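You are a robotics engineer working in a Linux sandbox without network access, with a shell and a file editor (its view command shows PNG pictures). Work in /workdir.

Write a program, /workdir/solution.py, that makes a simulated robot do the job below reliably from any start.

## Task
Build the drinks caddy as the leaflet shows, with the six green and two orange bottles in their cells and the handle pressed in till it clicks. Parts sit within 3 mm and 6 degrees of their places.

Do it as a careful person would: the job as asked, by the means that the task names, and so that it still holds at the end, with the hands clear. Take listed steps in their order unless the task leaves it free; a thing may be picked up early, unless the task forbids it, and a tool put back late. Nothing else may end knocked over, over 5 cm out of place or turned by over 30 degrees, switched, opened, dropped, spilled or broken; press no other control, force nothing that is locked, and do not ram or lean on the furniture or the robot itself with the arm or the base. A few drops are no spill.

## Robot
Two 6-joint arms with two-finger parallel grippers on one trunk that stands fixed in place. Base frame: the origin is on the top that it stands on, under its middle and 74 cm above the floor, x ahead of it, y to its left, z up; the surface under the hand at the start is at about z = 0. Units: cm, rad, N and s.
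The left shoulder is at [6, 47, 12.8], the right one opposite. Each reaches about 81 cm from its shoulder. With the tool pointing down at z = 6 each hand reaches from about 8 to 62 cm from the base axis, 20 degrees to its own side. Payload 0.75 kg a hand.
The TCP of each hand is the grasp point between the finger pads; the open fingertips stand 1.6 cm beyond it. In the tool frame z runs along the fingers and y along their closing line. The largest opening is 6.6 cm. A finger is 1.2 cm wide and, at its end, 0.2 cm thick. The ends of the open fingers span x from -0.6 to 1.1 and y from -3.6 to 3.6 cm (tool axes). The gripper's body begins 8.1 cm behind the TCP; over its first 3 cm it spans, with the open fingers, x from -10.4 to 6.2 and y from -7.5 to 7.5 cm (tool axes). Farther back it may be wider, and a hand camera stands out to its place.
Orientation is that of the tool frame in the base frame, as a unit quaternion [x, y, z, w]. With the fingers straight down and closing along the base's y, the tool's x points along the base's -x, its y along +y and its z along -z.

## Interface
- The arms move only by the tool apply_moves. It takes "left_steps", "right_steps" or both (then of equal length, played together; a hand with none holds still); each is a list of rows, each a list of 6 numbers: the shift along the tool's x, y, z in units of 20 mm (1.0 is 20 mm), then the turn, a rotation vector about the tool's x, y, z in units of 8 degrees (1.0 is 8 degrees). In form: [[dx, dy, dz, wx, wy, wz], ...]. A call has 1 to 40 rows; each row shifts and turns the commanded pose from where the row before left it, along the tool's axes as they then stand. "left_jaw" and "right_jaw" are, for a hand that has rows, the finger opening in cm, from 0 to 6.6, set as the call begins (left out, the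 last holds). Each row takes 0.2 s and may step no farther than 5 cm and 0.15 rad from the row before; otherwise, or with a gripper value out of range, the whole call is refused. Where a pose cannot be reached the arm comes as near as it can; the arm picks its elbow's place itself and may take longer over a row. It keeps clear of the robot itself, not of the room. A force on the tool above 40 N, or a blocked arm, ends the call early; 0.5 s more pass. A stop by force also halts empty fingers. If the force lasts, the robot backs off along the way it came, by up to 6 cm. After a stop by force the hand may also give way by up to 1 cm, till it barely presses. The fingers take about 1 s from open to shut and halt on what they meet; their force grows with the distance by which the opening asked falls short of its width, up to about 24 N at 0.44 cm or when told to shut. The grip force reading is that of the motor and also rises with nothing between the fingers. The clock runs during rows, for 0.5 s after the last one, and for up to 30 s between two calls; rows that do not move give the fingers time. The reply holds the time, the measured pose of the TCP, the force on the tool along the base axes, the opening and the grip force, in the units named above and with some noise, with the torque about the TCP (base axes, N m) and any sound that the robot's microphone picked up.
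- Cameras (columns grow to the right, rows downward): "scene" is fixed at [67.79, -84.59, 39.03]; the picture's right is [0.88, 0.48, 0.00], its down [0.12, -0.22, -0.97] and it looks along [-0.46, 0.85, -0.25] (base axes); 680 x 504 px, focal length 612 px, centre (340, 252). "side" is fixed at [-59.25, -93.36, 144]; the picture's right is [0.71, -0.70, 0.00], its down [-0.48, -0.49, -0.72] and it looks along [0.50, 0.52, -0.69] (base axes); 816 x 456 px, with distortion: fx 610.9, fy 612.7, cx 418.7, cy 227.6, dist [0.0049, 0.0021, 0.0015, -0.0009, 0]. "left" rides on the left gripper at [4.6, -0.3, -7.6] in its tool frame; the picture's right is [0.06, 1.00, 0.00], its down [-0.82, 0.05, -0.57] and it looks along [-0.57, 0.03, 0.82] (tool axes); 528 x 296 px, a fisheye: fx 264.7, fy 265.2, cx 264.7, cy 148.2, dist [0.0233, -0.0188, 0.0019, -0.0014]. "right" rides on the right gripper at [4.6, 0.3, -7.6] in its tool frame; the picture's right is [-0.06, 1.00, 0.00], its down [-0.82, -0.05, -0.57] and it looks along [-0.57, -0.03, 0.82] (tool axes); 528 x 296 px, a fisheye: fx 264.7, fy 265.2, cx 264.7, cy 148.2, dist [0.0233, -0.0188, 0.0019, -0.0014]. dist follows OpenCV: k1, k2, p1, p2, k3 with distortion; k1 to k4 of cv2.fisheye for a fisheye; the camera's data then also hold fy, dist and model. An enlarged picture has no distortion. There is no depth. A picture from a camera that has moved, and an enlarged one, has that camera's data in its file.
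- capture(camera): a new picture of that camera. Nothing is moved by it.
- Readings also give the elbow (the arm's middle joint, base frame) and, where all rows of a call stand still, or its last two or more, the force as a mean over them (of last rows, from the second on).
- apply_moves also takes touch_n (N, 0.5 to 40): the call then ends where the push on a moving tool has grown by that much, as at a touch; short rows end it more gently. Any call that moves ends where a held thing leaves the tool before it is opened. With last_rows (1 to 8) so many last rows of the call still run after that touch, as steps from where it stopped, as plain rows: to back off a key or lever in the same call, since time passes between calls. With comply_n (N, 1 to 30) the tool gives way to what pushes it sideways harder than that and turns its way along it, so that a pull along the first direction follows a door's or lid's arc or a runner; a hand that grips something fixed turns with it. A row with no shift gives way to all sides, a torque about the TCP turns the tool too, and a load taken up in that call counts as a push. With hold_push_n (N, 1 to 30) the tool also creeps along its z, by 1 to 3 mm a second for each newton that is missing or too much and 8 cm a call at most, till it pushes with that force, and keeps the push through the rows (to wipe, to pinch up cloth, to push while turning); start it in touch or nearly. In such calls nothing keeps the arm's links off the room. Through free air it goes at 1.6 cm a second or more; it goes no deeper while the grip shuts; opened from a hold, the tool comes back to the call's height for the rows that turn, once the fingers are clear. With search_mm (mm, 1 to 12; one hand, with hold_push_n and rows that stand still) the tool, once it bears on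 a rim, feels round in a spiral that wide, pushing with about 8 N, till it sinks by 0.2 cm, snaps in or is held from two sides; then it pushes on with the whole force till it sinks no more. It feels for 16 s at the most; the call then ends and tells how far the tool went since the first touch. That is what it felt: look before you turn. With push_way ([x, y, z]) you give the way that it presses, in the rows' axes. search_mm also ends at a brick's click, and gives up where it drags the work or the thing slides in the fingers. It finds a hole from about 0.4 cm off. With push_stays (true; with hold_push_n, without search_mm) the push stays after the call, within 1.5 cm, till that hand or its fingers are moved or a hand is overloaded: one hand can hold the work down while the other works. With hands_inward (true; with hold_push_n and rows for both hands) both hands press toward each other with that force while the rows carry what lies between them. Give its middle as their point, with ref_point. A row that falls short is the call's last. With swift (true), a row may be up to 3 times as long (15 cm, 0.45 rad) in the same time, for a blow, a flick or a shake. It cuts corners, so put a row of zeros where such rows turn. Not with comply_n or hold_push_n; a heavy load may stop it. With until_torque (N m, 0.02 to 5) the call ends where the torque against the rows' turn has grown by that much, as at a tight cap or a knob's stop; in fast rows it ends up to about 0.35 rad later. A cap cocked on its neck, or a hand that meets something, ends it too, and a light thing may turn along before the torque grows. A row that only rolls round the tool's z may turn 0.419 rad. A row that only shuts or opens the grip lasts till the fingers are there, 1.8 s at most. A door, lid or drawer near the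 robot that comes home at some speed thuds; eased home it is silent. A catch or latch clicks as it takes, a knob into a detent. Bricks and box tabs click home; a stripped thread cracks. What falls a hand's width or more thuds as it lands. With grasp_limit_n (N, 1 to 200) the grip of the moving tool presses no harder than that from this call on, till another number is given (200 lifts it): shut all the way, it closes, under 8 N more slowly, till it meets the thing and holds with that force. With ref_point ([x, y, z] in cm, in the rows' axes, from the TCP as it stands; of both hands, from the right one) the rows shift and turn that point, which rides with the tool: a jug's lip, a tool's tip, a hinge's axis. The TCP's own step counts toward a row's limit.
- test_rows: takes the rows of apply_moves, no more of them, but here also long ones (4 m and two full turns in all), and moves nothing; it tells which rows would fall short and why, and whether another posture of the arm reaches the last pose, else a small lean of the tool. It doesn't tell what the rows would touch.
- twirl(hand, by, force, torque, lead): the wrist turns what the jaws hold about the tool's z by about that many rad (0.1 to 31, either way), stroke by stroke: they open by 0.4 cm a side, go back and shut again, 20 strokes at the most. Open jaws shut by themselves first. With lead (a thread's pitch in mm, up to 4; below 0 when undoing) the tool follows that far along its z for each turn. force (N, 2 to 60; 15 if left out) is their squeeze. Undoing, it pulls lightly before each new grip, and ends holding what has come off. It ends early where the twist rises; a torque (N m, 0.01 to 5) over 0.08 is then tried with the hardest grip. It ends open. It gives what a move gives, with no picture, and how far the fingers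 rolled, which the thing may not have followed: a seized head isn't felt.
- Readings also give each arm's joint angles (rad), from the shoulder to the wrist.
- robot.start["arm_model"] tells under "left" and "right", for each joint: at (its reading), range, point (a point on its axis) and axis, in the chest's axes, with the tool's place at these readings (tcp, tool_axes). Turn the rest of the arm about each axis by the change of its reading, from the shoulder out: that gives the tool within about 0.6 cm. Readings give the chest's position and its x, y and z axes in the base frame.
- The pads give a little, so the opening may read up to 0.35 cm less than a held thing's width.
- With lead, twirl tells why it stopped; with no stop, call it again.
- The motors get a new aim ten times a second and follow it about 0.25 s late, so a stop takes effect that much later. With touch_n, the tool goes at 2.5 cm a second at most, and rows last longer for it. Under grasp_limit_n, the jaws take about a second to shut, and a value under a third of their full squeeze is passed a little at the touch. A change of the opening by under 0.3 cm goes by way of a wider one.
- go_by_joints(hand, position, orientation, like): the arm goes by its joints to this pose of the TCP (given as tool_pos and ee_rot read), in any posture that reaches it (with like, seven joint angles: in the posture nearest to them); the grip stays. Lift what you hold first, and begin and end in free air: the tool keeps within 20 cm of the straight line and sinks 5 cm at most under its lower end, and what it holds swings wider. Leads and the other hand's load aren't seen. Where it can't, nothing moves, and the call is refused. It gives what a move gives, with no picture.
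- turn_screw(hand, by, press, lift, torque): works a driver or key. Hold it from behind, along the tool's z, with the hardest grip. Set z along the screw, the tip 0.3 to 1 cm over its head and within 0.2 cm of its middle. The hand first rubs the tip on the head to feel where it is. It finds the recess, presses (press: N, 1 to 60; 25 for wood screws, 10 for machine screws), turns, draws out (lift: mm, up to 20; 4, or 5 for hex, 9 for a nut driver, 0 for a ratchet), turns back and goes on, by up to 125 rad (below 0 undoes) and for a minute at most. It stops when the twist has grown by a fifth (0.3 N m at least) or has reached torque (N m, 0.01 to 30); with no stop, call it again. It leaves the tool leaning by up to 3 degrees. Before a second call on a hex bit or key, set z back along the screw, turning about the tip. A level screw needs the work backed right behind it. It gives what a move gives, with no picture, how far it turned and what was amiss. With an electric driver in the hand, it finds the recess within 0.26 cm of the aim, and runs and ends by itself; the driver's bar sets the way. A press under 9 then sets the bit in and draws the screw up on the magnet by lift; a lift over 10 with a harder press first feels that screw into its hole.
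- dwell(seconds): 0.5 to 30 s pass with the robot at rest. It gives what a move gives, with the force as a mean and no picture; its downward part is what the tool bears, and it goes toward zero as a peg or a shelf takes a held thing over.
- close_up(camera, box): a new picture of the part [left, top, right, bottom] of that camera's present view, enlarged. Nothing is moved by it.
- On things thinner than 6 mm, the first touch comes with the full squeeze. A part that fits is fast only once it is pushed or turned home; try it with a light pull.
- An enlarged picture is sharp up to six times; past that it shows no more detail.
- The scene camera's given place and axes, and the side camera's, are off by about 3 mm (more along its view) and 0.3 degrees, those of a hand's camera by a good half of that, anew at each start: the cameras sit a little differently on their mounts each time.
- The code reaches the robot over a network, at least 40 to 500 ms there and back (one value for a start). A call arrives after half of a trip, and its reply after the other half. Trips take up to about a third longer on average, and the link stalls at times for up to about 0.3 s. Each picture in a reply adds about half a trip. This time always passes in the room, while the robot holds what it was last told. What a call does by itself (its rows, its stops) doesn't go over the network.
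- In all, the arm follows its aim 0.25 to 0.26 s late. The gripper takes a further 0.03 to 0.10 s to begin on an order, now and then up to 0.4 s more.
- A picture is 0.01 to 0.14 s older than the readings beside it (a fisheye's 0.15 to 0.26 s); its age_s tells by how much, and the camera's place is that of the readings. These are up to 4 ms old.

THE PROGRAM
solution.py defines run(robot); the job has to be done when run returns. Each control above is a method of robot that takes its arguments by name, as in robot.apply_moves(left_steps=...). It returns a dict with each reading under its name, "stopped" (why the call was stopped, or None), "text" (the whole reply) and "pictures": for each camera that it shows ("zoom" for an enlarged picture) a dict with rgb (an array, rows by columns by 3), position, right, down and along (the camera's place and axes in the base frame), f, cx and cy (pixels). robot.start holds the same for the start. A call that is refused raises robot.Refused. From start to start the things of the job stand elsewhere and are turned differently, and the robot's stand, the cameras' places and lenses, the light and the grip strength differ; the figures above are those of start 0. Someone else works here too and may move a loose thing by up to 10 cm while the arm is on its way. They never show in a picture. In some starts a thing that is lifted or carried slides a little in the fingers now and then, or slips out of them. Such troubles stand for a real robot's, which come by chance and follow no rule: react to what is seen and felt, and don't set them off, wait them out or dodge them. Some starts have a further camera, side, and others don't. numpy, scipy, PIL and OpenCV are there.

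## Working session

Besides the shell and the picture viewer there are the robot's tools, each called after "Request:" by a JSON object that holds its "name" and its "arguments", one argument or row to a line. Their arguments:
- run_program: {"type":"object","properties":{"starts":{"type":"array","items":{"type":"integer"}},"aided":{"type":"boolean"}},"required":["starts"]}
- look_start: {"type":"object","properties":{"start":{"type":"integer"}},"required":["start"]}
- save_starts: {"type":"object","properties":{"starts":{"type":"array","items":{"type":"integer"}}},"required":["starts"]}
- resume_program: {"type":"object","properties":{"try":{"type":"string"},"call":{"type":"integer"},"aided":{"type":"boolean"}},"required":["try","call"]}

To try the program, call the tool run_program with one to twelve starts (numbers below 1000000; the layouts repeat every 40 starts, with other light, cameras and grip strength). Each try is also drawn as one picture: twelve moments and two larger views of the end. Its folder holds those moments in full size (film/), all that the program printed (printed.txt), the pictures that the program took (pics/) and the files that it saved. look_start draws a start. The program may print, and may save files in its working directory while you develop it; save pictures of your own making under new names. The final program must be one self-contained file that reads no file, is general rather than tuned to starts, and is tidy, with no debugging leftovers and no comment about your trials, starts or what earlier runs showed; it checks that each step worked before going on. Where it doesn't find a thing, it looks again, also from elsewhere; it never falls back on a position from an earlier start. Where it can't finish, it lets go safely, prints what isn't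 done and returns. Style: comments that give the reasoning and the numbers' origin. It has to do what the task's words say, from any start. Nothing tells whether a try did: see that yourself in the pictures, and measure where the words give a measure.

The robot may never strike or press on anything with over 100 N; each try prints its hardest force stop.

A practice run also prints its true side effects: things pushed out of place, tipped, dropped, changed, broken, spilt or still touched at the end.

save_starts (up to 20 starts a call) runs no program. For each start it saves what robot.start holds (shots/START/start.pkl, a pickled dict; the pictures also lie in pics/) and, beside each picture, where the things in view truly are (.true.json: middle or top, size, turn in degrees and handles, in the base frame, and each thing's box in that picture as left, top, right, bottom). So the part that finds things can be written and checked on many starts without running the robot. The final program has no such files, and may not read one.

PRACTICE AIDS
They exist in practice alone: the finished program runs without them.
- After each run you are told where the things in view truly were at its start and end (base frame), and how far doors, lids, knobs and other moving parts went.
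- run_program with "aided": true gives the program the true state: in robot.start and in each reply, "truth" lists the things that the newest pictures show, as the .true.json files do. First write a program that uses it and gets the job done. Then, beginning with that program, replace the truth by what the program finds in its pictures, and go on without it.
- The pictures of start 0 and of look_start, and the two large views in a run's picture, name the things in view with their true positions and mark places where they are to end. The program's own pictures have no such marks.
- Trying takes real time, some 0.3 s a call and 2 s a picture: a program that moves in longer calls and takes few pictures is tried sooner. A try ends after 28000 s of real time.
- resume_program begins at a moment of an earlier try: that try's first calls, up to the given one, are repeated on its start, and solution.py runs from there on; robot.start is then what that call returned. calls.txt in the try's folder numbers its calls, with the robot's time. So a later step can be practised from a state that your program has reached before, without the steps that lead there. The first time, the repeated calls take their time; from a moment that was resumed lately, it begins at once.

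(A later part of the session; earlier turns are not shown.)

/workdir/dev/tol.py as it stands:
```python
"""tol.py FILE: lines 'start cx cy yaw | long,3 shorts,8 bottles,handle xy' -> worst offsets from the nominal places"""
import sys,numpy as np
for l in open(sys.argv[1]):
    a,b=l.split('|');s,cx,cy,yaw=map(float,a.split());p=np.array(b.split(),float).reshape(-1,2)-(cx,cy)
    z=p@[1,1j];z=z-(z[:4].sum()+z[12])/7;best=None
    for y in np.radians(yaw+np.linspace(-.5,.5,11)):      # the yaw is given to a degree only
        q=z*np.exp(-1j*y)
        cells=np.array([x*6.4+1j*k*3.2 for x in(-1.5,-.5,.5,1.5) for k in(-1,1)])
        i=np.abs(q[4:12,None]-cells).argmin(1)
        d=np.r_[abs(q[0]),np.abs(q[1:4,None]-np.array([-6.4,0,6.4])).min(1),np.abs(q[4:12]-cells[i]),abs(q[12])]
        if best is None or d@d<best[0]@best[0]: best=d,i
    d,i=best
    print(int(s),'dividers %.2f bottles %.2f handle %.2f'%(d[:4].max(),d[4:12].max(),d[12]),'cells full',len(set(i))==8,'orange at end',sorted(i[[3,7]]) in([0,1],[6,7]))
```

Request:
{"name": "run_program", "arguments": {
  "starts": [381,382,383,385,387,389,391,410,413,415,416,417]
}}

```text
start 381: the program ran to its end; ended at 1172 s after 567 calls; force stops 0; side effects: none; picture: runs/031_start381/film.png
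truly, at the start (base frame, cm): drinks caddy middle [20.6, 15.1, 3.5], turned -111.0 degrees; long divider middle [41.7, 41.8, 4.3], turned -85.0 degrees; short divider middle [23.8, 40.3, 4.3], turned -85.0 degrees; short divider middle [29.7, 40.8, 4.3], turned -85.0 degrees; short divider middle [35.7, 41.3, 4.3], turned -85.0 degrees; lime soda bottle middle [50.3, -39.6, 7.6], turned 40.0 degrees; lime soda bottle middle [25.8, -22.8, 7.6], turned 21.0 degrees; lime soda bottle middle [24.2, -37.4, 7.6], turned -95.0 degrees; orange soda bottle middle [7.4, -17.3, 7.6], turned 77.0 degrees; lime soda bottle middle [37.8, -23.2, 7.6], turned 95.0 degrees; lime soda bottle middle [13.4, -8.3, 7.6], turned 83.0 degrees; lime soda bottle middle [60.4, -19.5, 7.6], turned 171.0 degrees; orange soda bottle middle [11.6, -34.3, 7.6], turned -130.0 degrees; caddy handle middle [44.8, 10.2, 11.2], turned -101.0 degrees; handle holder middle [44.8, 10.2, 2.0], turned -101.0 degrees; divider holder middle [32.7, 41.0, 1.3], turned -85.0 degrees
truly, at the end (base frame, cm): drinks caddy middle [20.6, 15.1, 3.5], turned -111.0 degrees; long divider middle [20.6, 15.1, 4.6], turned -111.0 degrees; short divider middle [18.3, 9.2, 4.6], turned -21.0 degrees; short divider middle [22.9, 21.0, 4.6], turned -21.0 degrees; short divider middle [20.6, 15.1, 4.6], turned -21.0 degrees; lime soda bottle middle [22.3, 11.1, 8.7], turned 111.0 degrees; lime soda bottle middle [16.4, 13.4, 8.7], turned 38.0 degrees; lime soda bottle middle [24.5, 16.9, 8.7], turned -78.0 degrees; orange soda bottle middle [14.2, 7.3, 8.7], turned 75.0 degrees; lime soda bottle middle [18.8, 19.2, 8.7], turned -145.0 degrees; lime soda bottle middle [27.0, 22.8, 8.7], turned 99.0 degrees; lime soda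 bottle middle [21.2, 25.3, 8.7], turned -38.0 degrees; orange soda bottle middle [20.1, 5.1, 8.7], turned -39.0 degrees; caddy handle middle [20.6, 15.1, 13.4], turned -111.0 degrees; divider holder middle [32.6, 41.1, 1.3], turned -85.0 degrees
The caddy is built.

start 382: the program ran to its end; ended at 1128 s after 597 calls; force stops 0; side effects: none; picture: runs/031_start382/film.png
truly, at the start (base frame, cm): drinks caddy middle [29.9, -0.3, 3.5], turned 102.0 degrees; long divider middle [34.6, 30.3, 4.3], turned -78.0 degrees; short divider middle [17.0, 26.6, 4.3], turned -78.0 degrees; short divider middle [22.9, 27.8, 4.3], turned -78.0 degrees; short divider middle [28.7, 29.1, 4.3], turned -78.0 degrees; lime soda bottle middle [20.4, -54.2, 7.6], turned -166.0 degrees; lime soda bottle middle [10.1, -15.3, 7.6], turned 130.0 degrees; lime soda bottle middle [56.9, -36.1, 7.6], turned -125.0 degrees; orange soda bottle middle [44.8, -37.6, 7.6], turned -10.0 degrees; lime soda bottle middle [41.2, -25.8, 7.6], turned -147.0 degrees; lime soda bottle middle [46.5, -58.0, 7.6], turned -103.0 degrees; lime soda bottle middle [14.7, -24.0, 7.6], turned 162.0 degrees; orange soda bottle middle [23.4, -24.5, 7.6], turned -97.0 degrees; caddy handle middle [56.1, -11.7, 11.2], turned -87.0 degrees; handle holder middle [56.1, -11.7, 2.0], turned -87.0 degrees; divider holder middle [25.8, 28.5, 1.3], turned -78.0 degrees
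truly, at the end (base frame, cm): drinks caddy middle [29.9, -0.3, 3.5], turned 102.0 degrees; long divider middle [29.9, -0.3, 4.6], turned -78.0 degrees; short divider middle [29.9, -0.2, 4.6], turned -168.0 degrees; short divider middle [31.2, -6.5, 4.6], turned -168.0 degrees; short divider middle [28.6, 6.0, 4.6], turned 12.0 degrees; lime soda bottle middle [27.4, -3.9, 8.7], turned -72.0 degrees; lime soda bottle middle [26.1, 2.3, 8.7], turned 119.0 degrees; lime soda bottle middle [31.1, 9.8, 8.7], turned -91.0 degrees; orange soda bottle middle [35.0, -9.1, 8.7], turned 24.0 degrees; lime soda bottle middle [24.9, 8.6, 8.7], turned -113.0 degrees; lime soda bottle middle [33.7, -2.6, 8.7], turned -39.0 degrees; lime soda bottle middle [32.5, 3.6, 8.7], turned 152.0 degrees; orange soda bottle middle [28.5, -10.3, 8.7], turned -92.0 degrees; caddy handle middle [29.9, -0.3, 13.4], turned -78.0 degrees; divider holder middle [25.7, 28.4, 1.3], turned -78.0 degrees
The caddy is built.

start 383: the program ran to its end; ended at 1091 s after 571 calls; force stops 0; side effects: none; picture: runs/031_start383/film.png
truly, at the start (base frame, cm): drinks caddy middle [35.9, 8.0, 3.5], turned -94.0 degrees; long divider middle [43.2, 46.0, 4.3], turned -76.0 degrees; short divider middle [25.7, 41.7, 4.3], turned -76.0 degrees; short divider middle [31.5, 43.1, 4.3], turned -76.0 degrees; short divider middle [37.3, 44.6, 4.3], turned -76.0 degrees; lime soda bottle middle [45.1, -17.5, 7.6], turned -16.0 degrees; lime soda bottle middle [22.6, 12.8, 7.6], turned 117.0 degrees; lime soda bottle middle [16.1, -17.0, 7.6], turned 27.0 degrees; orange soda bottle middle [63.9, -25.2, 7.6], turned 69.0 degrees; lime soda bottle middle [23.0, -1.2, 7.6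], turned -160.0 degrees; lime soda bottle middle [27.8, -28.8, 7.6], turned -154.0 degrees; lime soda bottle middle [30.1, -17.2, 7.6], turned 156.0 degrees; orange soda bottle middle [41.5, -35.8, 7.6], turned -96.0 degrees; caddy handle middle [55.1, 6.5, 11.2], turned -83.0 degrees; handle holder middle [55.1, 6.5, 2.0], turned -83.0 degrees; divider holder middle [34.4, 43.8, 1.3], turned -76.0 degrees
truly, at the end (base frame, cm): drinks caddy middle [35.9, 8.0, 3.5], turned -94.0 degrees; long divider middle [35.9, 8.1, 4.6], turned -94.0 degrees; short divider middle [35.4, 1.6, 4.6], turned -5.0 degrees; short divider middle [36.4, 14.4, 4.6], turned 176.0 degrees; short divider middle [35.9, 8.0, 4.6], turned -4.0 degrees; lime soda bottle middle [32.9, 11.4, 8.7], turned 1.0 degrees; lime soda bottle middle [33.5, 17.7, 8.7], turned 135.0 degrees; lime soda bottle middle [39.8, 17.3, 8.7], turned 45.0 degrees; orange soda bottle middle [38.4, -1.6, 8.7], turned 102.0 degrees; lime soda bottle middle [39.3, 11.0, 8.7], turned -127.0 degrees; lime soda bottle middle [38.8, 4.6, 8.7], turned -151.0 degrees; lime soda bottle middle [32.3, 5.0, 8.7], turned 159.0 degrees; orange soda bottle middle [31.8, -1.4, 8.7], turned -63.0 degrees; caddy handle middle [35.9, 8.0, 13.4], turned -94.0 degrees; divider holder middle [34.3, 43.8, 1.3], turned -76.0 degrees
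The caddy is built.

start 385: the program ran to its end; ended at 1097 s after 542 calls; force stops 0; side effects: none; picture: runs/031_start385/film.png
truly, at the start (base frame, cm): drinks caddy middle [29.6, -1.2, 3.5], turned -91.0 degrees; long divider middle [34.6, 32.2, 4.3], turned -124.0 degrees; short divider middle [19.6, 42.2, 4.3], turned -124.0 degrees; short divider middle [24.6, 38.9, 4.3], turned -124.0 degrees; short divider middle [29.6, 35.5, 4.3], turned -124.0 degrees; lime soda bottle middle [61.6, -19.4, 7.6], turned -5.0 degrees; lime soda bottle middle [15.2, -10.4, 7.6], turned -42.0 degrees; lime soda bottle middle [15.0, -19.9, 7.6], turned 141.0 degrees; orange soda bottle middle [34.8, -41.0, 7.6], turned 2.0 degrees; lime soda bottle middle [26.1, -50.8, 7.6], turned -43.0 degrees; lime soda bottle middle [42.3, -21.8, 7.6], turned 14.0 degrees; lime soda bottle middle [47.8, -33.8, 7.6], turned 167.0 degrees; orange soda bottle middle [24.5, -29.1, 7.6], turned 50.0 degrees; caddy handle middle [50.9, 2.0, 11.2], turned -71.0 degrees; caddy leaflet middle [62.1, 44.0, 13.3], turned -89.0 degrees; divider holder middle [27.1, 37.2, 1.3], turned -124.0 degrees
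truly, at the end (base frame, cm): drinks caddy middle [29.6, -1.2, 3.5], turned -91.0 degrees; long divider middle [29.6, -1.2, 4.6], turned 89.0 degrees; short divider middle [29.5, -7.5, 4.6], turned 179.0 degrees; short divider middle [29.6, 5.2, 4.6], turned -1.0 degrees; short divider middle [29.5, -1.2, 4.6], turned -1.0 degrees; lime soda bottle middle [32.8, 8.4, 8.7], turned 17.0 degrees; lime soda bottle middle [26.6, 8.5, 8.7], turned -20.0 degrees; lime soda bottle middle [26.4, 1.9, 8.7], turned 133.0 degrees; orange soda bottle middle [32.7, -10.8, 8.7], turned 54.0 degrees; lime soda bottle middle [26.2, -4.3, 8.7], turned 23.0 degrees; lime soda bottle middle [32.8, -4.3, 8.7], turned 35.0 degrees; lime soda bottle middle [32.9, 2.2, 8.7], turned -156.0 degrees; orange soda bottle middle [26.2, -10.6, 8.7], turned 72.0 degrees; caddy handle middle [29.6, -1.2, 13.4], turned -91.0 degrees; divider holder middle [27.0, 37.3, 1.3], turned -123.0 degrees
The caddy is built.

start 387: the program ran to its end; ended at 1166 s after 582 calls; force stops 0; side effects: none; picture: runs/031_start387/film.png
truly, at the start (base frame, cm): drinks caddy middle [22.4, 5.1, 3.5], turned -36.0 degrees; long divider middle [49.2, 36.0, 4.3], turned -85.0 degrees; short divider middle [31.3, 34.5, 4.3], turned -85.0 degrees; short divider middle [37.3, 35.0, 4.3], turned -85.0 degrees; short divider middle [43.3, 35.5, 4.3], turned -85.0 degrees; lime soda bottle middle [60.4, -11.0, 7.6], turned 2.0 degrees; lime soda bottle middle [54.1, -26.9, 7.6], turned 32.0 degrees; lime soda bottle middle [31.1, -16.9, 7.6], turned 2.0 degrees; orange soda bottle middle [30.2, -32.6, 7.6], turned -4.0 degrees; lime soda bottle middle [24.8, -40.9, 7.6], turned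 -130.0 degrees; lime soda bottle middle [37.9, -36.2, 7.6], turned 8.0 degrees; lime soda bottle middle [49.9, -36.3, 7.6], turned -171.0 degrees; orange soda bottle middle [13.5, -27.9, 7.6], turned 150.0 degrees; caddy handle middle [50.4, 4.7, 11.2], turned -90.0 degrees; divider holder middle [40.3, 35.2, 1.3], turned -85.0 degrees; caddy leaflet middle [69.0, 41.6, 13.3], turned -88.0 degrees
truly, at the end (base frame, cm): drinks caddy middle [22.3, 5.2, 3.5], turned -36.0 degrees; long divider middle [22.3, 5.2, 4.6], turned -36.0 degrees; short divider middle [17.2, 9.0, 4.6], turned -126.0 degrees; short divider middle [27.5, 1.4, 4.6], turned 54.0 degrees; short divider middle [22.4, 5.2, 4.6], turned -126.0 degrees; lime soda bottle middle [21.6, 9.8, 8.7], turned 33.0 degrees; lime soda bottle middle [16.4, 13.3, 8.7], turned 111.0 degrees; lime soda bottle middle [12.7, 8.4, 8.7], turned 37.0 degrees; orange soda bottle middle [32.0, 1.9, 8.7], turned 42.0 degrees; lime soda bottle middle [17.8, 4.4, 8.7], turned -68.0 degrees; lime soda bottle middle [27.0, 5.9, 8.7], turned 69.0 degrees; lime soda bottle middle [23.0, 0.8, 8.7], turned -110.0 degrees; orange soda bottle middle [28.3, -3.0, 8.7], turned 166.0 degrees; caddy handle middle [22.3, 5.2, 13.4], turned -36.0 degrees; divider holder middle [40.0, 35.2, 1.3], turned -85.0 degrees
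The caddy is built.

start 389: the program ran to its end; ended at 1010 s after 522 calls; force stops 0; side effects: none; picture: runs/031_start389/film.png
truly, at the start (base frame, cm): drinks caddy middle [27.2, 11.2, 3.5], turned -78.0 degrees; long divider middle [43.6, 46.7, 4.3], turned -75.0 degrees; short divider middle [26.2, 42.0, 4.3], turned -75.0 degrees; short divider middle [32.0, 43.6, 4.3], turned -75.0 degrees; short divider middle [37.8, 45.2, 4.3], turned -75.0 degrees; lime soda bottle middle [63.8, 2.5, 7.6], turned -97.0 degrees; lime soda bottle middle [19.2, -17.4, 7.6], turned -5.0 degrees; lime soda bottle middle [39.5, -19.1, 7.6], turned -88.0 degrees; orange soda bottle middle [34.0, -43.6, 7.6], turned 51.0 degrees; lime soda bottle middle [45.7, -10.5, 7.6], turned 61.0 degrees; lime soda bottle middle [28.5, -24.8, 7.6], turned 2.0 degrees; lime soda bottle middle [30.8, -16.3, 7.6], turned -71.0 degrees; orange soda bottle middle [16.9, -31.3, 7.6], turned -54.0 degrees; caddy handle middle [47.9, 14.9, 11.2], turned -95.0 degrees; handle holder middle [47.9, 14.9, 2.0], turned -95.0 degrees; divider holder middle [34.9, 44.4, 1.3], turned -75.0 degrees
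truly, at the end (base frame, cm): drinks caddy middle [27.2, 11.2, 3.5], turned -78.0 degrees; long divider middle [27.2, 11.2, 4.6], turned -78.0 degrees; short divider middle [26.0, 17.5, 4.6], turned 12.0 degrees; short divider middle [28.5, 4.9, 4.6], turned -168.0 degrees; short divider middle [27.2, 11.2, 4.6], turned -169.0 degrees; lime soda bottle middle [29.7, 15.1, 8.7], turned 13.0 degrees; lime soda bottle middle [28.5, 21.2, 8.7], turned 14.0 degrees; lime soda bottle middle [24.7, 7.6, 8.7], turned -53.0 degrees; orange soda bottle middle [32.4, 2.6, 8.7], turned 101.0 degrees; lime soda bottle middle [31.1, 8.9, 8.7], turned 110.0 degrees; lime soda bottle middle [23.5, 13.8, 8.7], turned 6.0 degrees; lime soda bottle middle [22.2, 19.9, 8.7], turned -22.0 degrees; orange soda bottle middle [26.1, 1.2, 8.7], turned -34.0 degrees; caddy handle middle [27.2, 11.2, 13.4], turned -78.0 degrees; divider holder middle [35.2, 44.5, 1.3], turned -75.0 degrees
The caddy is built.

start 391: the program ran to its end; ended at 1306 s after 590 calls; force stops 0; side effects: none; picture: runs/031_start391/film.png
truly, at the start (base frame, cm): drinks caddy middle [24.8, 8.0, 3.5], turned -13.0 degrees; long divider middle [48.8, 39.0, 4.3], turned -79.0 degrees; short divider middle [31.1, 35.6, 4.3], turned -79.0 degrees; short divider middle [37.0, 36.7, 4.3], turned -79.0 degrees; short divider middle [42.9, 37.9, 4.3], turned -79.0 degrees; lime soda bottle middle [51.9, -27.4, 7.6], turned 14.0 degrees; lime soda bottle middle [50.0, -41.4, 7.6], turned 19.0 degrees; lime soda bottle middle [24.7, -11.1, 7.6], turned 67.0 degrees; orange soda bottle middle [66.9, 1.7, 7.6], turned -151.0 degrees; lime soda bottle middle [13.7, -11.4, 7.6], turned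 -132.0 degrees; lime soda bottle middle [24.5, -21.5, 7.6], turned -134.0 degrees; lime soda bottle middle [33.4, -9.4, 7.6], turned 154.0 degrees; orange soda bottle middle [20.1, -49.3, 7.6], turned -45.0 degrees; caddy handle middle [49.5, 2.2, 11.2], turned -79.0 degrees; divider holder middle [39.9, 37.3, 1.3], turned -79.0 degrees
truly, at the end (base frame, cm): drinks caddy middle [24.8, 8.1, 3.5], turned -13.0 degrees; long divider middle [24.8, 8.1, 4.6], turned -13.0 degrees; short divider middle [18.6, 9.5, 4.6], turned -103.0 degrees; short divider middle [24.8, 8.0, 4.6], turned -103.0 degrees; short divider middle [31.0, 6.6, 4.6], turned -103.0 degrees; lime soda bottle middle [22.4, 11.9, 8.7], turned 65.0 degrees; lime soda bottle middle [21.0, 5.6, 8.7], turned 26.0 degrees; lime soda bottle middle [14.7, 7.1, 8.7], turned 75.0 degrees; orange soda bottle middle [34.9, 9.0, 8.7], turned -143.0 degrees; lime soda bottle middle [28.6, 10.4, 8.7], turned -93.0 degrees; lime soda bottle middle [16.2, 13.4, 8.7], turned -121.0 degrees; lime soda bottle middle [27.1, 4.2, 8.7], turned 162.0 degrees; orange soda bottle middle [33.4, 3.0, 8.7], turned -65.0 degrees; caddy handle middle [24.8, 8.1, 13.4], turned -13.0 degrees; divider holder middle [39.8, 37.3, 1.3], turned -79.0 degrees
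Setback: the green bottle has slipped out of the fingers
The caddy is built.

start 410: the program ran to its end; ended at 1123 s after 511 calls; force stops 0; side effects: none; picture: runs/031_start410/film.png
truly, at the start (base frame, cm): drinks caddy middle [23.7, 7.1, 3.5], turned -16.0 degrees; long divider middle [53.6, 36.3, 4.3], turned -88.0 degrees; short divider middle [35.6, 35.7, 4.3], turned -88.0 degrees; short divider middle [41.6, 35.9, 4.3], turned -88.0 degrees; short divider middle [47.6, 36.1, 4.3], turned -88.0 degrees; lime soda bottle middle [55.1, -40.3, 7.6], turned -166.0 degrees; lime soda bottle middle [38.9, -12.6, 7.6], turned -94.0 degrees; lime soda bottle middle [62.9, -20.7, 7.6], turned 80.0 degrees; orange soda bottle middle [33.6, -28.1, 7.6], turned 73.0 degrees; lime soda bottle middle [41.2, -46.8, 7.6], turned -93.0 degrees; lime soda bottle middle [26.3, -12.7, 7.6], turned 47.0 degrees; lime soda bottle middle [54.4, -21.7, 7.6], turned -7.0 degrees; orange soda bottle middle [27.3, -39.8, 7.6], turned 13.0 degrees; caddy handle middle [51.1, 3.4, 11.2], turned -87.0 degrees; handle holder middle [51.1, 3.4, 2.0], turned -87.0 degrees; divider holder middle [44.6, 36.0, 1.3], turned -88.0 degrees
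truly, at the end (base frame, cm): drinks caddy middle [23.7, 7.2, 3.5], turned -16.0 degrees; long divider middle [23.7, 7.2, 4.6], turned 164.0 degrees; short divider middle [17.5, 9.0, 4.6], turned -106.0 degrees; short divider middle [23.7, 7.2, 4.6], turned -106.0 degrees; short divider middle [29.8, 5.5, 4.6], turned -106.0 degrees; lime soda bottle middle [25.9, 3.1, 8.7], turned -114.0 degrees; lime soda bottle middle [13.7, 6.7, 8.7], turned -57.0 degrees; lime soda bottle middle [21.5, 11.2, 8.7], turned 131.0 degrees; orange soda bottle middle [33.6, 7.8, 8.7], turned -131.0 degrees; lime soda bottle middle [19.6, 5.0, 8.7], turned 34.0 degrees; lime soda bottle middle [27.8, 9.5, 8.7], turned 68.0 degrees; lime soda bottle middle [15.2, 13.0, 8.7], turned 29.0 degrees; orange soda bottle middle [32.0, 1.5, 8.7], turned 35.0 degrees; caddy handle middle [23.7, 7.2, 13.4], turned -16.0 degrees; divider holder middle [44.5, 36.0, 1.3], turned -88.0 degrees
The caddy is built.

start 413: the program ran to its end; ended at 1093 s after 518 calls; force stops 0; side effects: none; picture: runs/031_start413/film.png
truly, at the start (base frame, cm): drinks caddy middle [25.3, 20.0, 3.5], turned -63.0 degrees; long divider middle [45.3, 49.2, 4.3], turned -82.0 degrees; short divider middle [27.5, 46.8, 4.3], turned -82.0 degrees; short divider middle [33.4, 47.6, 4.3], turned -82.0 degrees; short divider middle [39.4, 48.4, 4.3], turned -82.0 degrees; lime soda bottle middle [24.8, -22.7, 7.6], turned 0.0 degrees; lime soda bottle middle [52.8, -23.7, 7.6], turned 47.0 degrees; lime soda bottle middle [33.3, -32.2, 7.6], turned -177.0 degrees; orange soda bottle middle [42.6, -35.2, 7.6], turned 179.0 degrees; lime soda bottle middle [21.9, -13.2, 7.6], turned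 -82.0 degrees; lime soda bottle middle [14.9, -4.4, 7.6], turned 97.0 degrees; lime soda bottle middle [51.5, -11.1, 7.6], turned -56.0 degrees; orange soda bottle middle [18.7, -34.3, 7.6], turned 122.0 degrees; caddy handle middle [45.8, 12.4, 11.2], turned -90.0 degrees; handle holder middle [45.8, 12.4, 2.0], turned -90.0 degrees; divider holder middle [36.4, 48.0, 1.3], turned -82.0 degrees
truly, at the end (base frame, cm): drinks caddy middle [25.3, 20.1, 3.5], turned -63.0 degrees; long divider middle [25.4, 20.1, 4.6], turned -63.0 degrees; short divider middle [22.4, 25.7, 4.6], turned 27.0 degrees; short divider middle [25.3, 20.1, 4.6], turned -152.0 degrees; short divider middle [28.3, 14.4, 4.6], turned -153.0 degrees; lime soda bottle middle [29.7, 18.7, 8.7], turned -55.0 degrees; lime soda bottle middle [18.1, 27.2, 8.7], turned -84.0 degrees; lime soda bottle middle [21.1, 21.6, 8.7], turned 158.0 degrees; orange soda bottle middle [26.8, 10.2, 8.7], turned -147.0 degrees; lime soda bottle middle [23.7, 30.0, 8.7], turned -92.0 degrees; lime soda bottle middle [26.8, 24.4, 8.7], turned 83.0 degrees; lime soda bottle middle [24.0, 15.8, 8.7], turned -36.0 degrees; orange soda bottle middle [32.7, 13.1, 8.7], turned 112.0 degrees; caddy handle middle [25.3, 20.1, 13.4], turned -62.0 degrees; divider holder middle [36.5, 48.0, 1.3], turned -82.0 degrees
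The caddy is built.

start 415: the program ran to its end; ended at 1039 s after 503 calls; force stops 0; side effects: none; picture: runs/031_start415/film.png
truly, at the start (base frame, cm): drinks caddy middle [23.3, 2.0, 3.5], turned -96.0 degrees; long divider middle [39.6, 33.0, 4.3], turned -98.0 degrees; short divider middle [21.8, 35.5, 4.3], turned -98.0 degrees; short divider middle [27.7, 34.7, 4.3], turned -98.0 degrees; short divider middle [33.7, 33.9, 4.3], turned -98.0 degrees; lime soda bottle middle [42.0, -17.9, 7.6], turned -33.0 degrees; lime soda bottle middle [28.5, -38.1, 7.6], turned 86.0 degrees; lime soda bottle middle [26.6, -49.3, 7.6], turned 117.0 degrees; orange soda bottle middle [40.5, 2.9, 7.6], turned -7.0 degrees; lime soda bottle middle [46.2, -28.5, 7.6], turned 65.0 degrees; lime soda bottle middle [20.7, -20.0, 7.6], turned -54.0 degrees; lime soda bottle middle [65.3, -26.1, 7.6], turned 52.0 degrees; orange soda bottle middle [53.5, -37.4, 7.6], turned -32.0 degrees; caddy handle middle [55.9, 0.6, 11.2], turned -90.0 degrees; divider holder middle [30.7, 34.3, 1.3], turned -98.0 degrees; caddy leaflet middle [64.5, 42.9, 13.3], turned -90.0 degrees
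truly, at the end (base frame, cm): drinks caddy middle [23.3, 2.1, 3.5], turned -96.0 degrees; long divider middle [23.3, 2.1, 4.6], turned -96.0 degrees; short divider middle [22.6, -4.3, 4.6], turned 174.0 degrees; short divider middle [23.3, 2.1, 4.6], turned 174.0 degrees; short divider middle [24.0, 8.4, 4.6], turned 174.0 degrees; lime soda bottle middle [20.5, 5.7, 8.7], turned -17.0 degrees; lime soda bottle middle [26.1, -1.4, 8.7], turned 132.0 degrees; lime soda bottle middle [19.8, -0.6, 8.7], turned 178.0 degrees; orange soda bottle middle [25.4, -7.7, 8.7], turned 9.0 degrees; lime soda bottle middle [26.9, 5.0, 8.7], turned 111.0 degrees; lime soda bottle middle [21.2, 12.1, 8.7], turned -68.0 degrees; lime soda bottle middle [27.6, 11.3, 8.7], turned 98.0 degrees; orange soda bottle middle [19.1, -7.1, 8.7], turned 14.0 degrees; caddy handle middle [23.3, 2.1, 13.4], turned -96.0 degrees; divider holder middle [30.7, 34.3, 1.3], turned -98.0 degrees
The caddy is built.

start 416: the program ran to its end; ended at 1480 s after 713 calls; force stops 0; side effects: none; picture: runs/031_start416/film.png
truly, at the start (base frame, cm): drinks caddy middle [32.5, 18.9, 3.5], turned -99.0 degrees; long divider middle [46.6, 47.0, 4.3], turned -96.0 degrees; short divider middle [28.7, 48.8, 4.3], turned -96.0 degrees; short divider middle [34.7, 48.2, 4.3], turned -96.0 degrees; short divider middle [40.6, 47.6, 4.3], turned -96.0 degrees; lime soda bottle middle [63.3, 2.1, 7.6], turned 148.0 degrees; lime soda bottle middle [14.5, 6.3, 7.6], turned -81.0 degrees; lime soda bottle middle [41.5, -25.5, 7.6], turned -178.0 degrees; orange soda bottle middle [34.8, -16.7, 7.6], turned 140.0 degrees; lime soda bottle middle [7.4, -24.9, 7.6], turned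 -144.0 degrees; lime soda bottle middle [28.3, -28.4, 7.6], turned 175.0 degrees; lime soda bottle middle [53.6, -24.0, 7.6], turned -6.0 degrees; orange soda bottle middle [17.8, -5.3, 7.6], turned 136.0 degrees; caddy handle middle [50.4, 14.4, 11.2], turned -84.0 degrees; divider holder middle [37.6, 47.9, 1.3], turned -96.0 degrees; handle holder middle [50.4, 14.4, 2.0], turned -84.0 degrees
truly, at the end (base frame, cm): drinks caddy middle [32.5, 18.9, 3.5], turned -99.0 degrees; long divider middle [32.5, 18.9, 4.6], turned -99.0 degrees; short divider middle [31.4, 12.6, 4.6], turned 170.0 degrees; short divider middle [32.5, 18.9, 4.6], turned 171.0 degrees; short divider middle [33.6, 25.2, 4.6], turned 171.0 degrees; lime soda bottle middle [29.9, 22.5, 8.7], turned 162.0 degrees; lime soda bottle middle [36.0, 21.6, 8.7], turned -38.0 degrees; lime soda bottle middle [37.2, 27.8, 8.7], turned -83.0 degrees; orange soda bottle middle [28.0, 10.0, 8.7], turned -176.0 degrees; lime soda bottle middle [30.9, 28.9, 8.7], turned -115.0 degrees; lime soda bottle middle [35.2, 15.1, 8.7], turned 99.0 degrees; lime soda bottle middle [28.9, 16.3, 8.7], turned 8.0 degrees; orange soda bottle middle [34.1, 8.8, 8.7], turned -120.0 degrees; caddy handle middle [32.5, 18.9, 13.4], turned -99.0 degrees; divider holder middle [37.4, 48.0, 1.3], turned -95.0 degrees
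Setback: the left arm stopped: stopped in row 18 (left hand): the held thing left the tool; the commanded pose is now the measured one
The caddy is built.

start 417: the program ran to its end; ended at 1136 s after 527 calls; force stops 0; side effects: none; picture: runs/031_start417/film.png
truly, at the start (base frame, cm): drinks caddy middle [24.0, 6.2, 3.5], turned -173.0 degrees; long divider middle [48.1, 30.8, 4.3], turned -89.0 degrees; short divider middle [30.1, 30.6, 4.3], turned -89.0 degrees; short divider middle [36.1, 30.6, 4.3], turned -89.0 degrees; short divider middle [42.1, 30.7, 4.3], turned -89.0 degrees; lime soda bottle middle [29.7, -54.5, 7.6], turned 90.0 degrees; lime soda bottle middle [19.5, -23.9, 7.6], turned -94.0 degrees; lime soda bottle middle [5.5, -28.3, 7.6], turned 68.0 degrees; orange soda bottle middle [59.2, -14.8, 7.6], turned -102.0 degrees; lime soda bottle middle [24.5, -12.3, 7.6], turned -102.0 degrees; lime soda bottle middle [12.2, -10.2, 7.6], turned 3.0 degrees; lime soda bottle middle [41.0, -32.7, 7.6], turned -17.0 degrees; orange soda bottle middle [30.1, -34.2, 7.6], turned 152.0 degrees; caddy handle middle [47.5, -2.6, 11.2], turned -98.0 degrees; handle holder middle [47.5, -2.6, 2.0], turned -98.0 degrees; divider holder middle [39.1, 30.7, 1.3], turned -89.0 degrees
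truly, at the end (base frame, cm): drinks caddy middle [24.0, 6.2, 3.5], turned -173.0 degrees; long divider middle [24.0, 6.2, 4.6], turned 7.0 degrees; short divider middle [24.0, 6.2, 4.6], turned -83.0 degrees; short divider middle [17.6, 5.4, 4.6], turned -83.0 degrees; short divider middle [30.3, 7.0, 4.6], turned -83.0 degrees; lime soda bottle middle [27.5, 3.6, 8.7], turned 179.0 degrees; lime soda bottle middle [26.8, 9.9, 8.7], turned -80.0 degrees; lime soda bottle middle [21.3, 2.6, 8.7], turned 67.0 degrees; orange soda bottle middle [14.8, 2.0, 8.7], turned -73.0 degrees; lime soda bottle middle [33.9, 4.2, 8.7], turned -103.0 degrees; lime soda bottle middle [33.1, 10.6, 8.7], turned 62.0 degrees; lime soda bottle middle [20.4, 8.9, 8.7], turned 28.0 degrees; orange soda bottle middle [14.0, 8.1, 8.7], turned -164.0 degrees; caddy handle middle [24.0, 6.2, 13.4], turned 7.0 degrees; divider holder middle [39.1, 30.7, 1.3], turned -89.0 degrees
The caddy is built.
```

```bash
cd /workdir && md5sum solution.py && cat > /tmp/tol031.txt <<'EOF'
381 20.6 15.1 -111|20.6 15.1 18.3 9.2 22.9 21.0 20.6 15.1 22.3 11.1 16.4 13.4 24.5 16.9 14.2 7.3 18.8 19.2 27.0 22.8 21.2 25.3 20.1 5.1 20.6 15.1
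382 29.9 -0.3 102|29.9 -0.3 29.9 -0.2 31.2 -6.5 28.6 6.0 27.4 -3.9 26.1 2.3 31.1 9.8 35.0 -9.1 24.9 8.6 33.7 -2.6 32.5 3.6 28.5 -10.3 29.9 -0.3
383 35.9 8.0 -94|35.9 8.1 35.4 1.6 36.4 14.4 35.9 8.0 32.9 11.4 33.5 17.7 39.8 17.3 38.4 -1.6 39.3 11.0 38.8 4.6 32.3 5.0 31.8 -1.4 35.9 8.0
385 29.6 -1.2 -91|29.6 -1.2 29.5 -7.5 29.6 5.2 29.5 -1.2 32.8 8.4 26.6 8.5 26.4 1.9 32.7 -10.8 26.2 -4.3 32.8 -4.3 32.9 2.2 26.2 -10.6 29.6 -1.2
387 22.3 5.2 -36|22.3 5.2 17.2 9.0 27.5 1.4 22.4 5.2 21.6 9.8 16.4 13.3 12.7 8.4 32.0 1.9 17.8 4.4 27.0 5.9 23.0 0.8 28.3 -3.0 22.3 5.2
389 27.2 11.2 -78|27.2 11.2 26.0 17.5 28.5 4.9 27.2 11.2 29.7 15.1 28.5 21.2 24.7 7.6 32.4 2.6 31.1 8.9 23.5 13.8 22.2 19.9 26.1 1.2 27.2 11.2
391 24.8 8.1 -13|24.8 8.1 18.6 9.5 24.8 8.0 31.0 6.6 22.4 11.9 21.0 5.6 14.7 7.1 34.9 9.0 28.6 10.4 16.2 13.4 27.1 4.2 33.4 3.0 24.8 8.1
410 23.7 7.2 -16|23.7 7.2 17.5 9.0 23.7 7.2 29.8 5.5 25.9 3.1 13.7 6.7 21.5 11.2 33.6 7.8 19.6 5.0 27.8 9.5 15.2 13.0 32.0 1.5 23.7 7.2
413 25.3 20.1 -63|25.4 20.1 22.4 25.7 25.3 20.1 28.3 14.4 29.7 18.7 18.1 27.2 21.1 21.6 26.8 10.2 23.7 30.0 26.8 24.4 24.0 15.8 32.7 13.1 25.3 20.1
415 23.3 2.1 -96|23.3 2.1 22.6 -4.3 23.3 2.1 24.0 8.4 20.5 5.7 26.1 -1.4 19.8 -0.6 25.4 -7.7 26.9 5.0 21.2 12.1 27.6 11.3 19.1 -7.1 23.3 2.1
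416 32.5 18.9 -99|32.5 18.9 31.4 12.6 32.5 18.9 33.6 25.2 29.9 22.5 36.0 21.6 37.2 27.8 28.0 10.0 30.9 28.9 35.2 15.1 28.9 16.3 34.1 8.8 32.5 18.9
417 24.0 6.2 -173|24.0 6.2 24.0 6.2 17.6 5.4 30.3 7.0 27.5 3.6 26.8 9.9 21.3 2.6 14.8 2.0 33.9 4.2 33.1 10.6 20.4 8.9 14.0 8.1 24.0 6.2
EOF
python3 dev/tol.py /tmp/tol031.txt; ls runs | tail -30; cat runs/031_start416/printed.txt; python3 -m py_compile solution.py && wc solution.py
```

```text
18d043fa8c12577403122ce27b95f1a0  solution.py
381 dividers 0.07 bottles 0.25 handle 0.00 cells full True orange at end True
382 dividers 0.07 bottles 0.18 handle 0.03 cells full True orange at end True
383 dividers 0.09 bottles 0.21 handle 0.01 cells full True orange at end True
385 dividers 0.09 bottles 0.24 handle 0.03 cells full True orange at end True
387 dividers 0.07 bottles 0.22 handle 0.03 cells full True orange at end True
389 dividers 0.09 bottles 0.21 handle 0.01 cells full True orange at end True
391 dividers 0.07 bottles 0.21 handle 0.03 cells full True orange at end True
410 dividers 0.05 bottles 0.23 handle 0.02 cells full True orange at end True
413 dividers 0.07 bottles 0.17 handle 0.03 cells full True orange at end True
415 dividers 0.05 bottles 0.14 handle 0.01 cells full True orange at end True
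416 dividers 0.08 bottles 0.20 handle 0.00 cells full True orange at end True
417 dividers 0.04 bottles 0.19 handle 0.01 cells full True orange at end True
028_start352
028_start353
028_start354
029_start323
029_start334
029_start339
030_start355
030_start356
030_start357
030_start358
030_start360
030_start362
030_start364
030_start365
030_start367
030_start368
030_start372
030_start380
031_start381
031_start382
031_start383
031_start385
031_start387
031_start389
031_start391
031_start410
031_start413
031_start415
031_start416
031_start417
Setback: the left arm stopped: stopped in row 18 (left hand): the held thing left the tool; the commanded pose is now the measured one
The caddy is built.
  2368  14949 123172 solution.py
```

View /workdir/runs/031_start416/film.png

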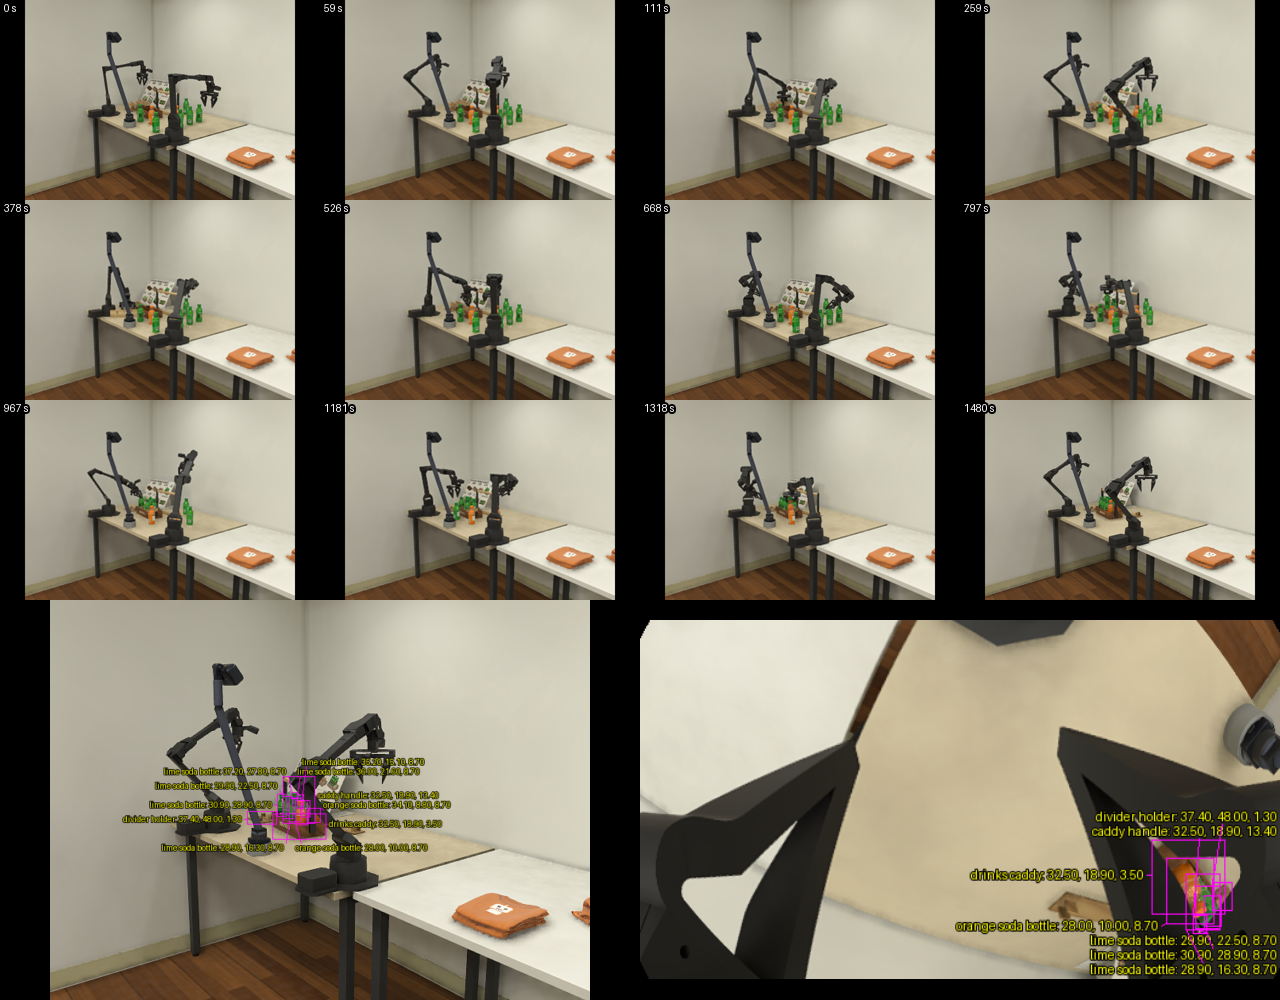

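```bash
cd /workdir && for d in runs/030_* runs/031_*; do echo "== $d"; cat $d/printed.txt; done; echo; grep -n -i -E "left the tool|thud" runs/031_start416/calls.txt | head; wc -l runs/031_start416/calls.txt; head -3 runs/031_start416/calls.txt | cut -c1-250; echo; grep -n -E "open\(|truth|pickle|imwrite|np\.load|np\.save" solution.py
```

```text
== runs/030_start355
The caddy is built.
== runs/030_start356
Setback: the right arm stopped: stopped in row 8 (right hand): the held thing left the tool; the commanded pose is now the measured one
Setback: the right arm stopped: stopped in row 9 (right hand): the held thing left the tool; the commanded pose is now the measured one
The caddy is built.
== runs/030_start357
Setback: the green bottle has slipped out of the fingers
The caddy is built.
== runs/030_start358
The caddy is built.
== runs/030_start360
The caddy is built.
== runs/030_start362
The caddy is built.
== runs/030_start364
The caddy is built.
== runs/030_start365
The caddy is built.
== runs/030_start367
The caddy is built.
== runs/030_start368
The caddy is built.
== runs/030_start372
The caddy is built.
== runs/030_start380
Setback: the right arm stopped: stopped in row 16 (right hand): the held thing left the tool; the commanded pose is now the measured one
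Setback: the right arm can't reach that far
Setback: the right arm can't reach that far
Setback: the right arm stopped: stopped in row 3 (right hand): the held thing left the tool; the commanded pose is now the measured one
Setback: the right arm stopped: stopped in row 11 (right hand): the held thing left the tool; the commanded pose is now the measured one
The caddy is built.
== runs/031_start381
The caddy is built.
== runs/031_start382
The caddy is built.
== runs/031_start383
The caddy is built.
== runs/031_start385
The caddy is built.
== runs/031_start387
The caddy is built.
== runs/031_start389
The caddy is built.
== runs/031_start391
Setback: the green bottle has slipped out of the fingers
The caddy is built.
== runs/031_start410
The caddy is built.
== runs/031_start413
The caddy is built.
== runs/031_start415
The caddy is built.
== runs/031_start416
Setback: the left arm stopped: stopped in row 18 (left hand): the held thing left the tool; the commanded pose is now the measured one
The caddy is built.
== runs/031_start417
The caddy is built.

713 runs/031_start416/calls.txt
1 0.9 s go_by_joints
2 4.2 s apply_moves
3 5.0 s go_by_joints
```

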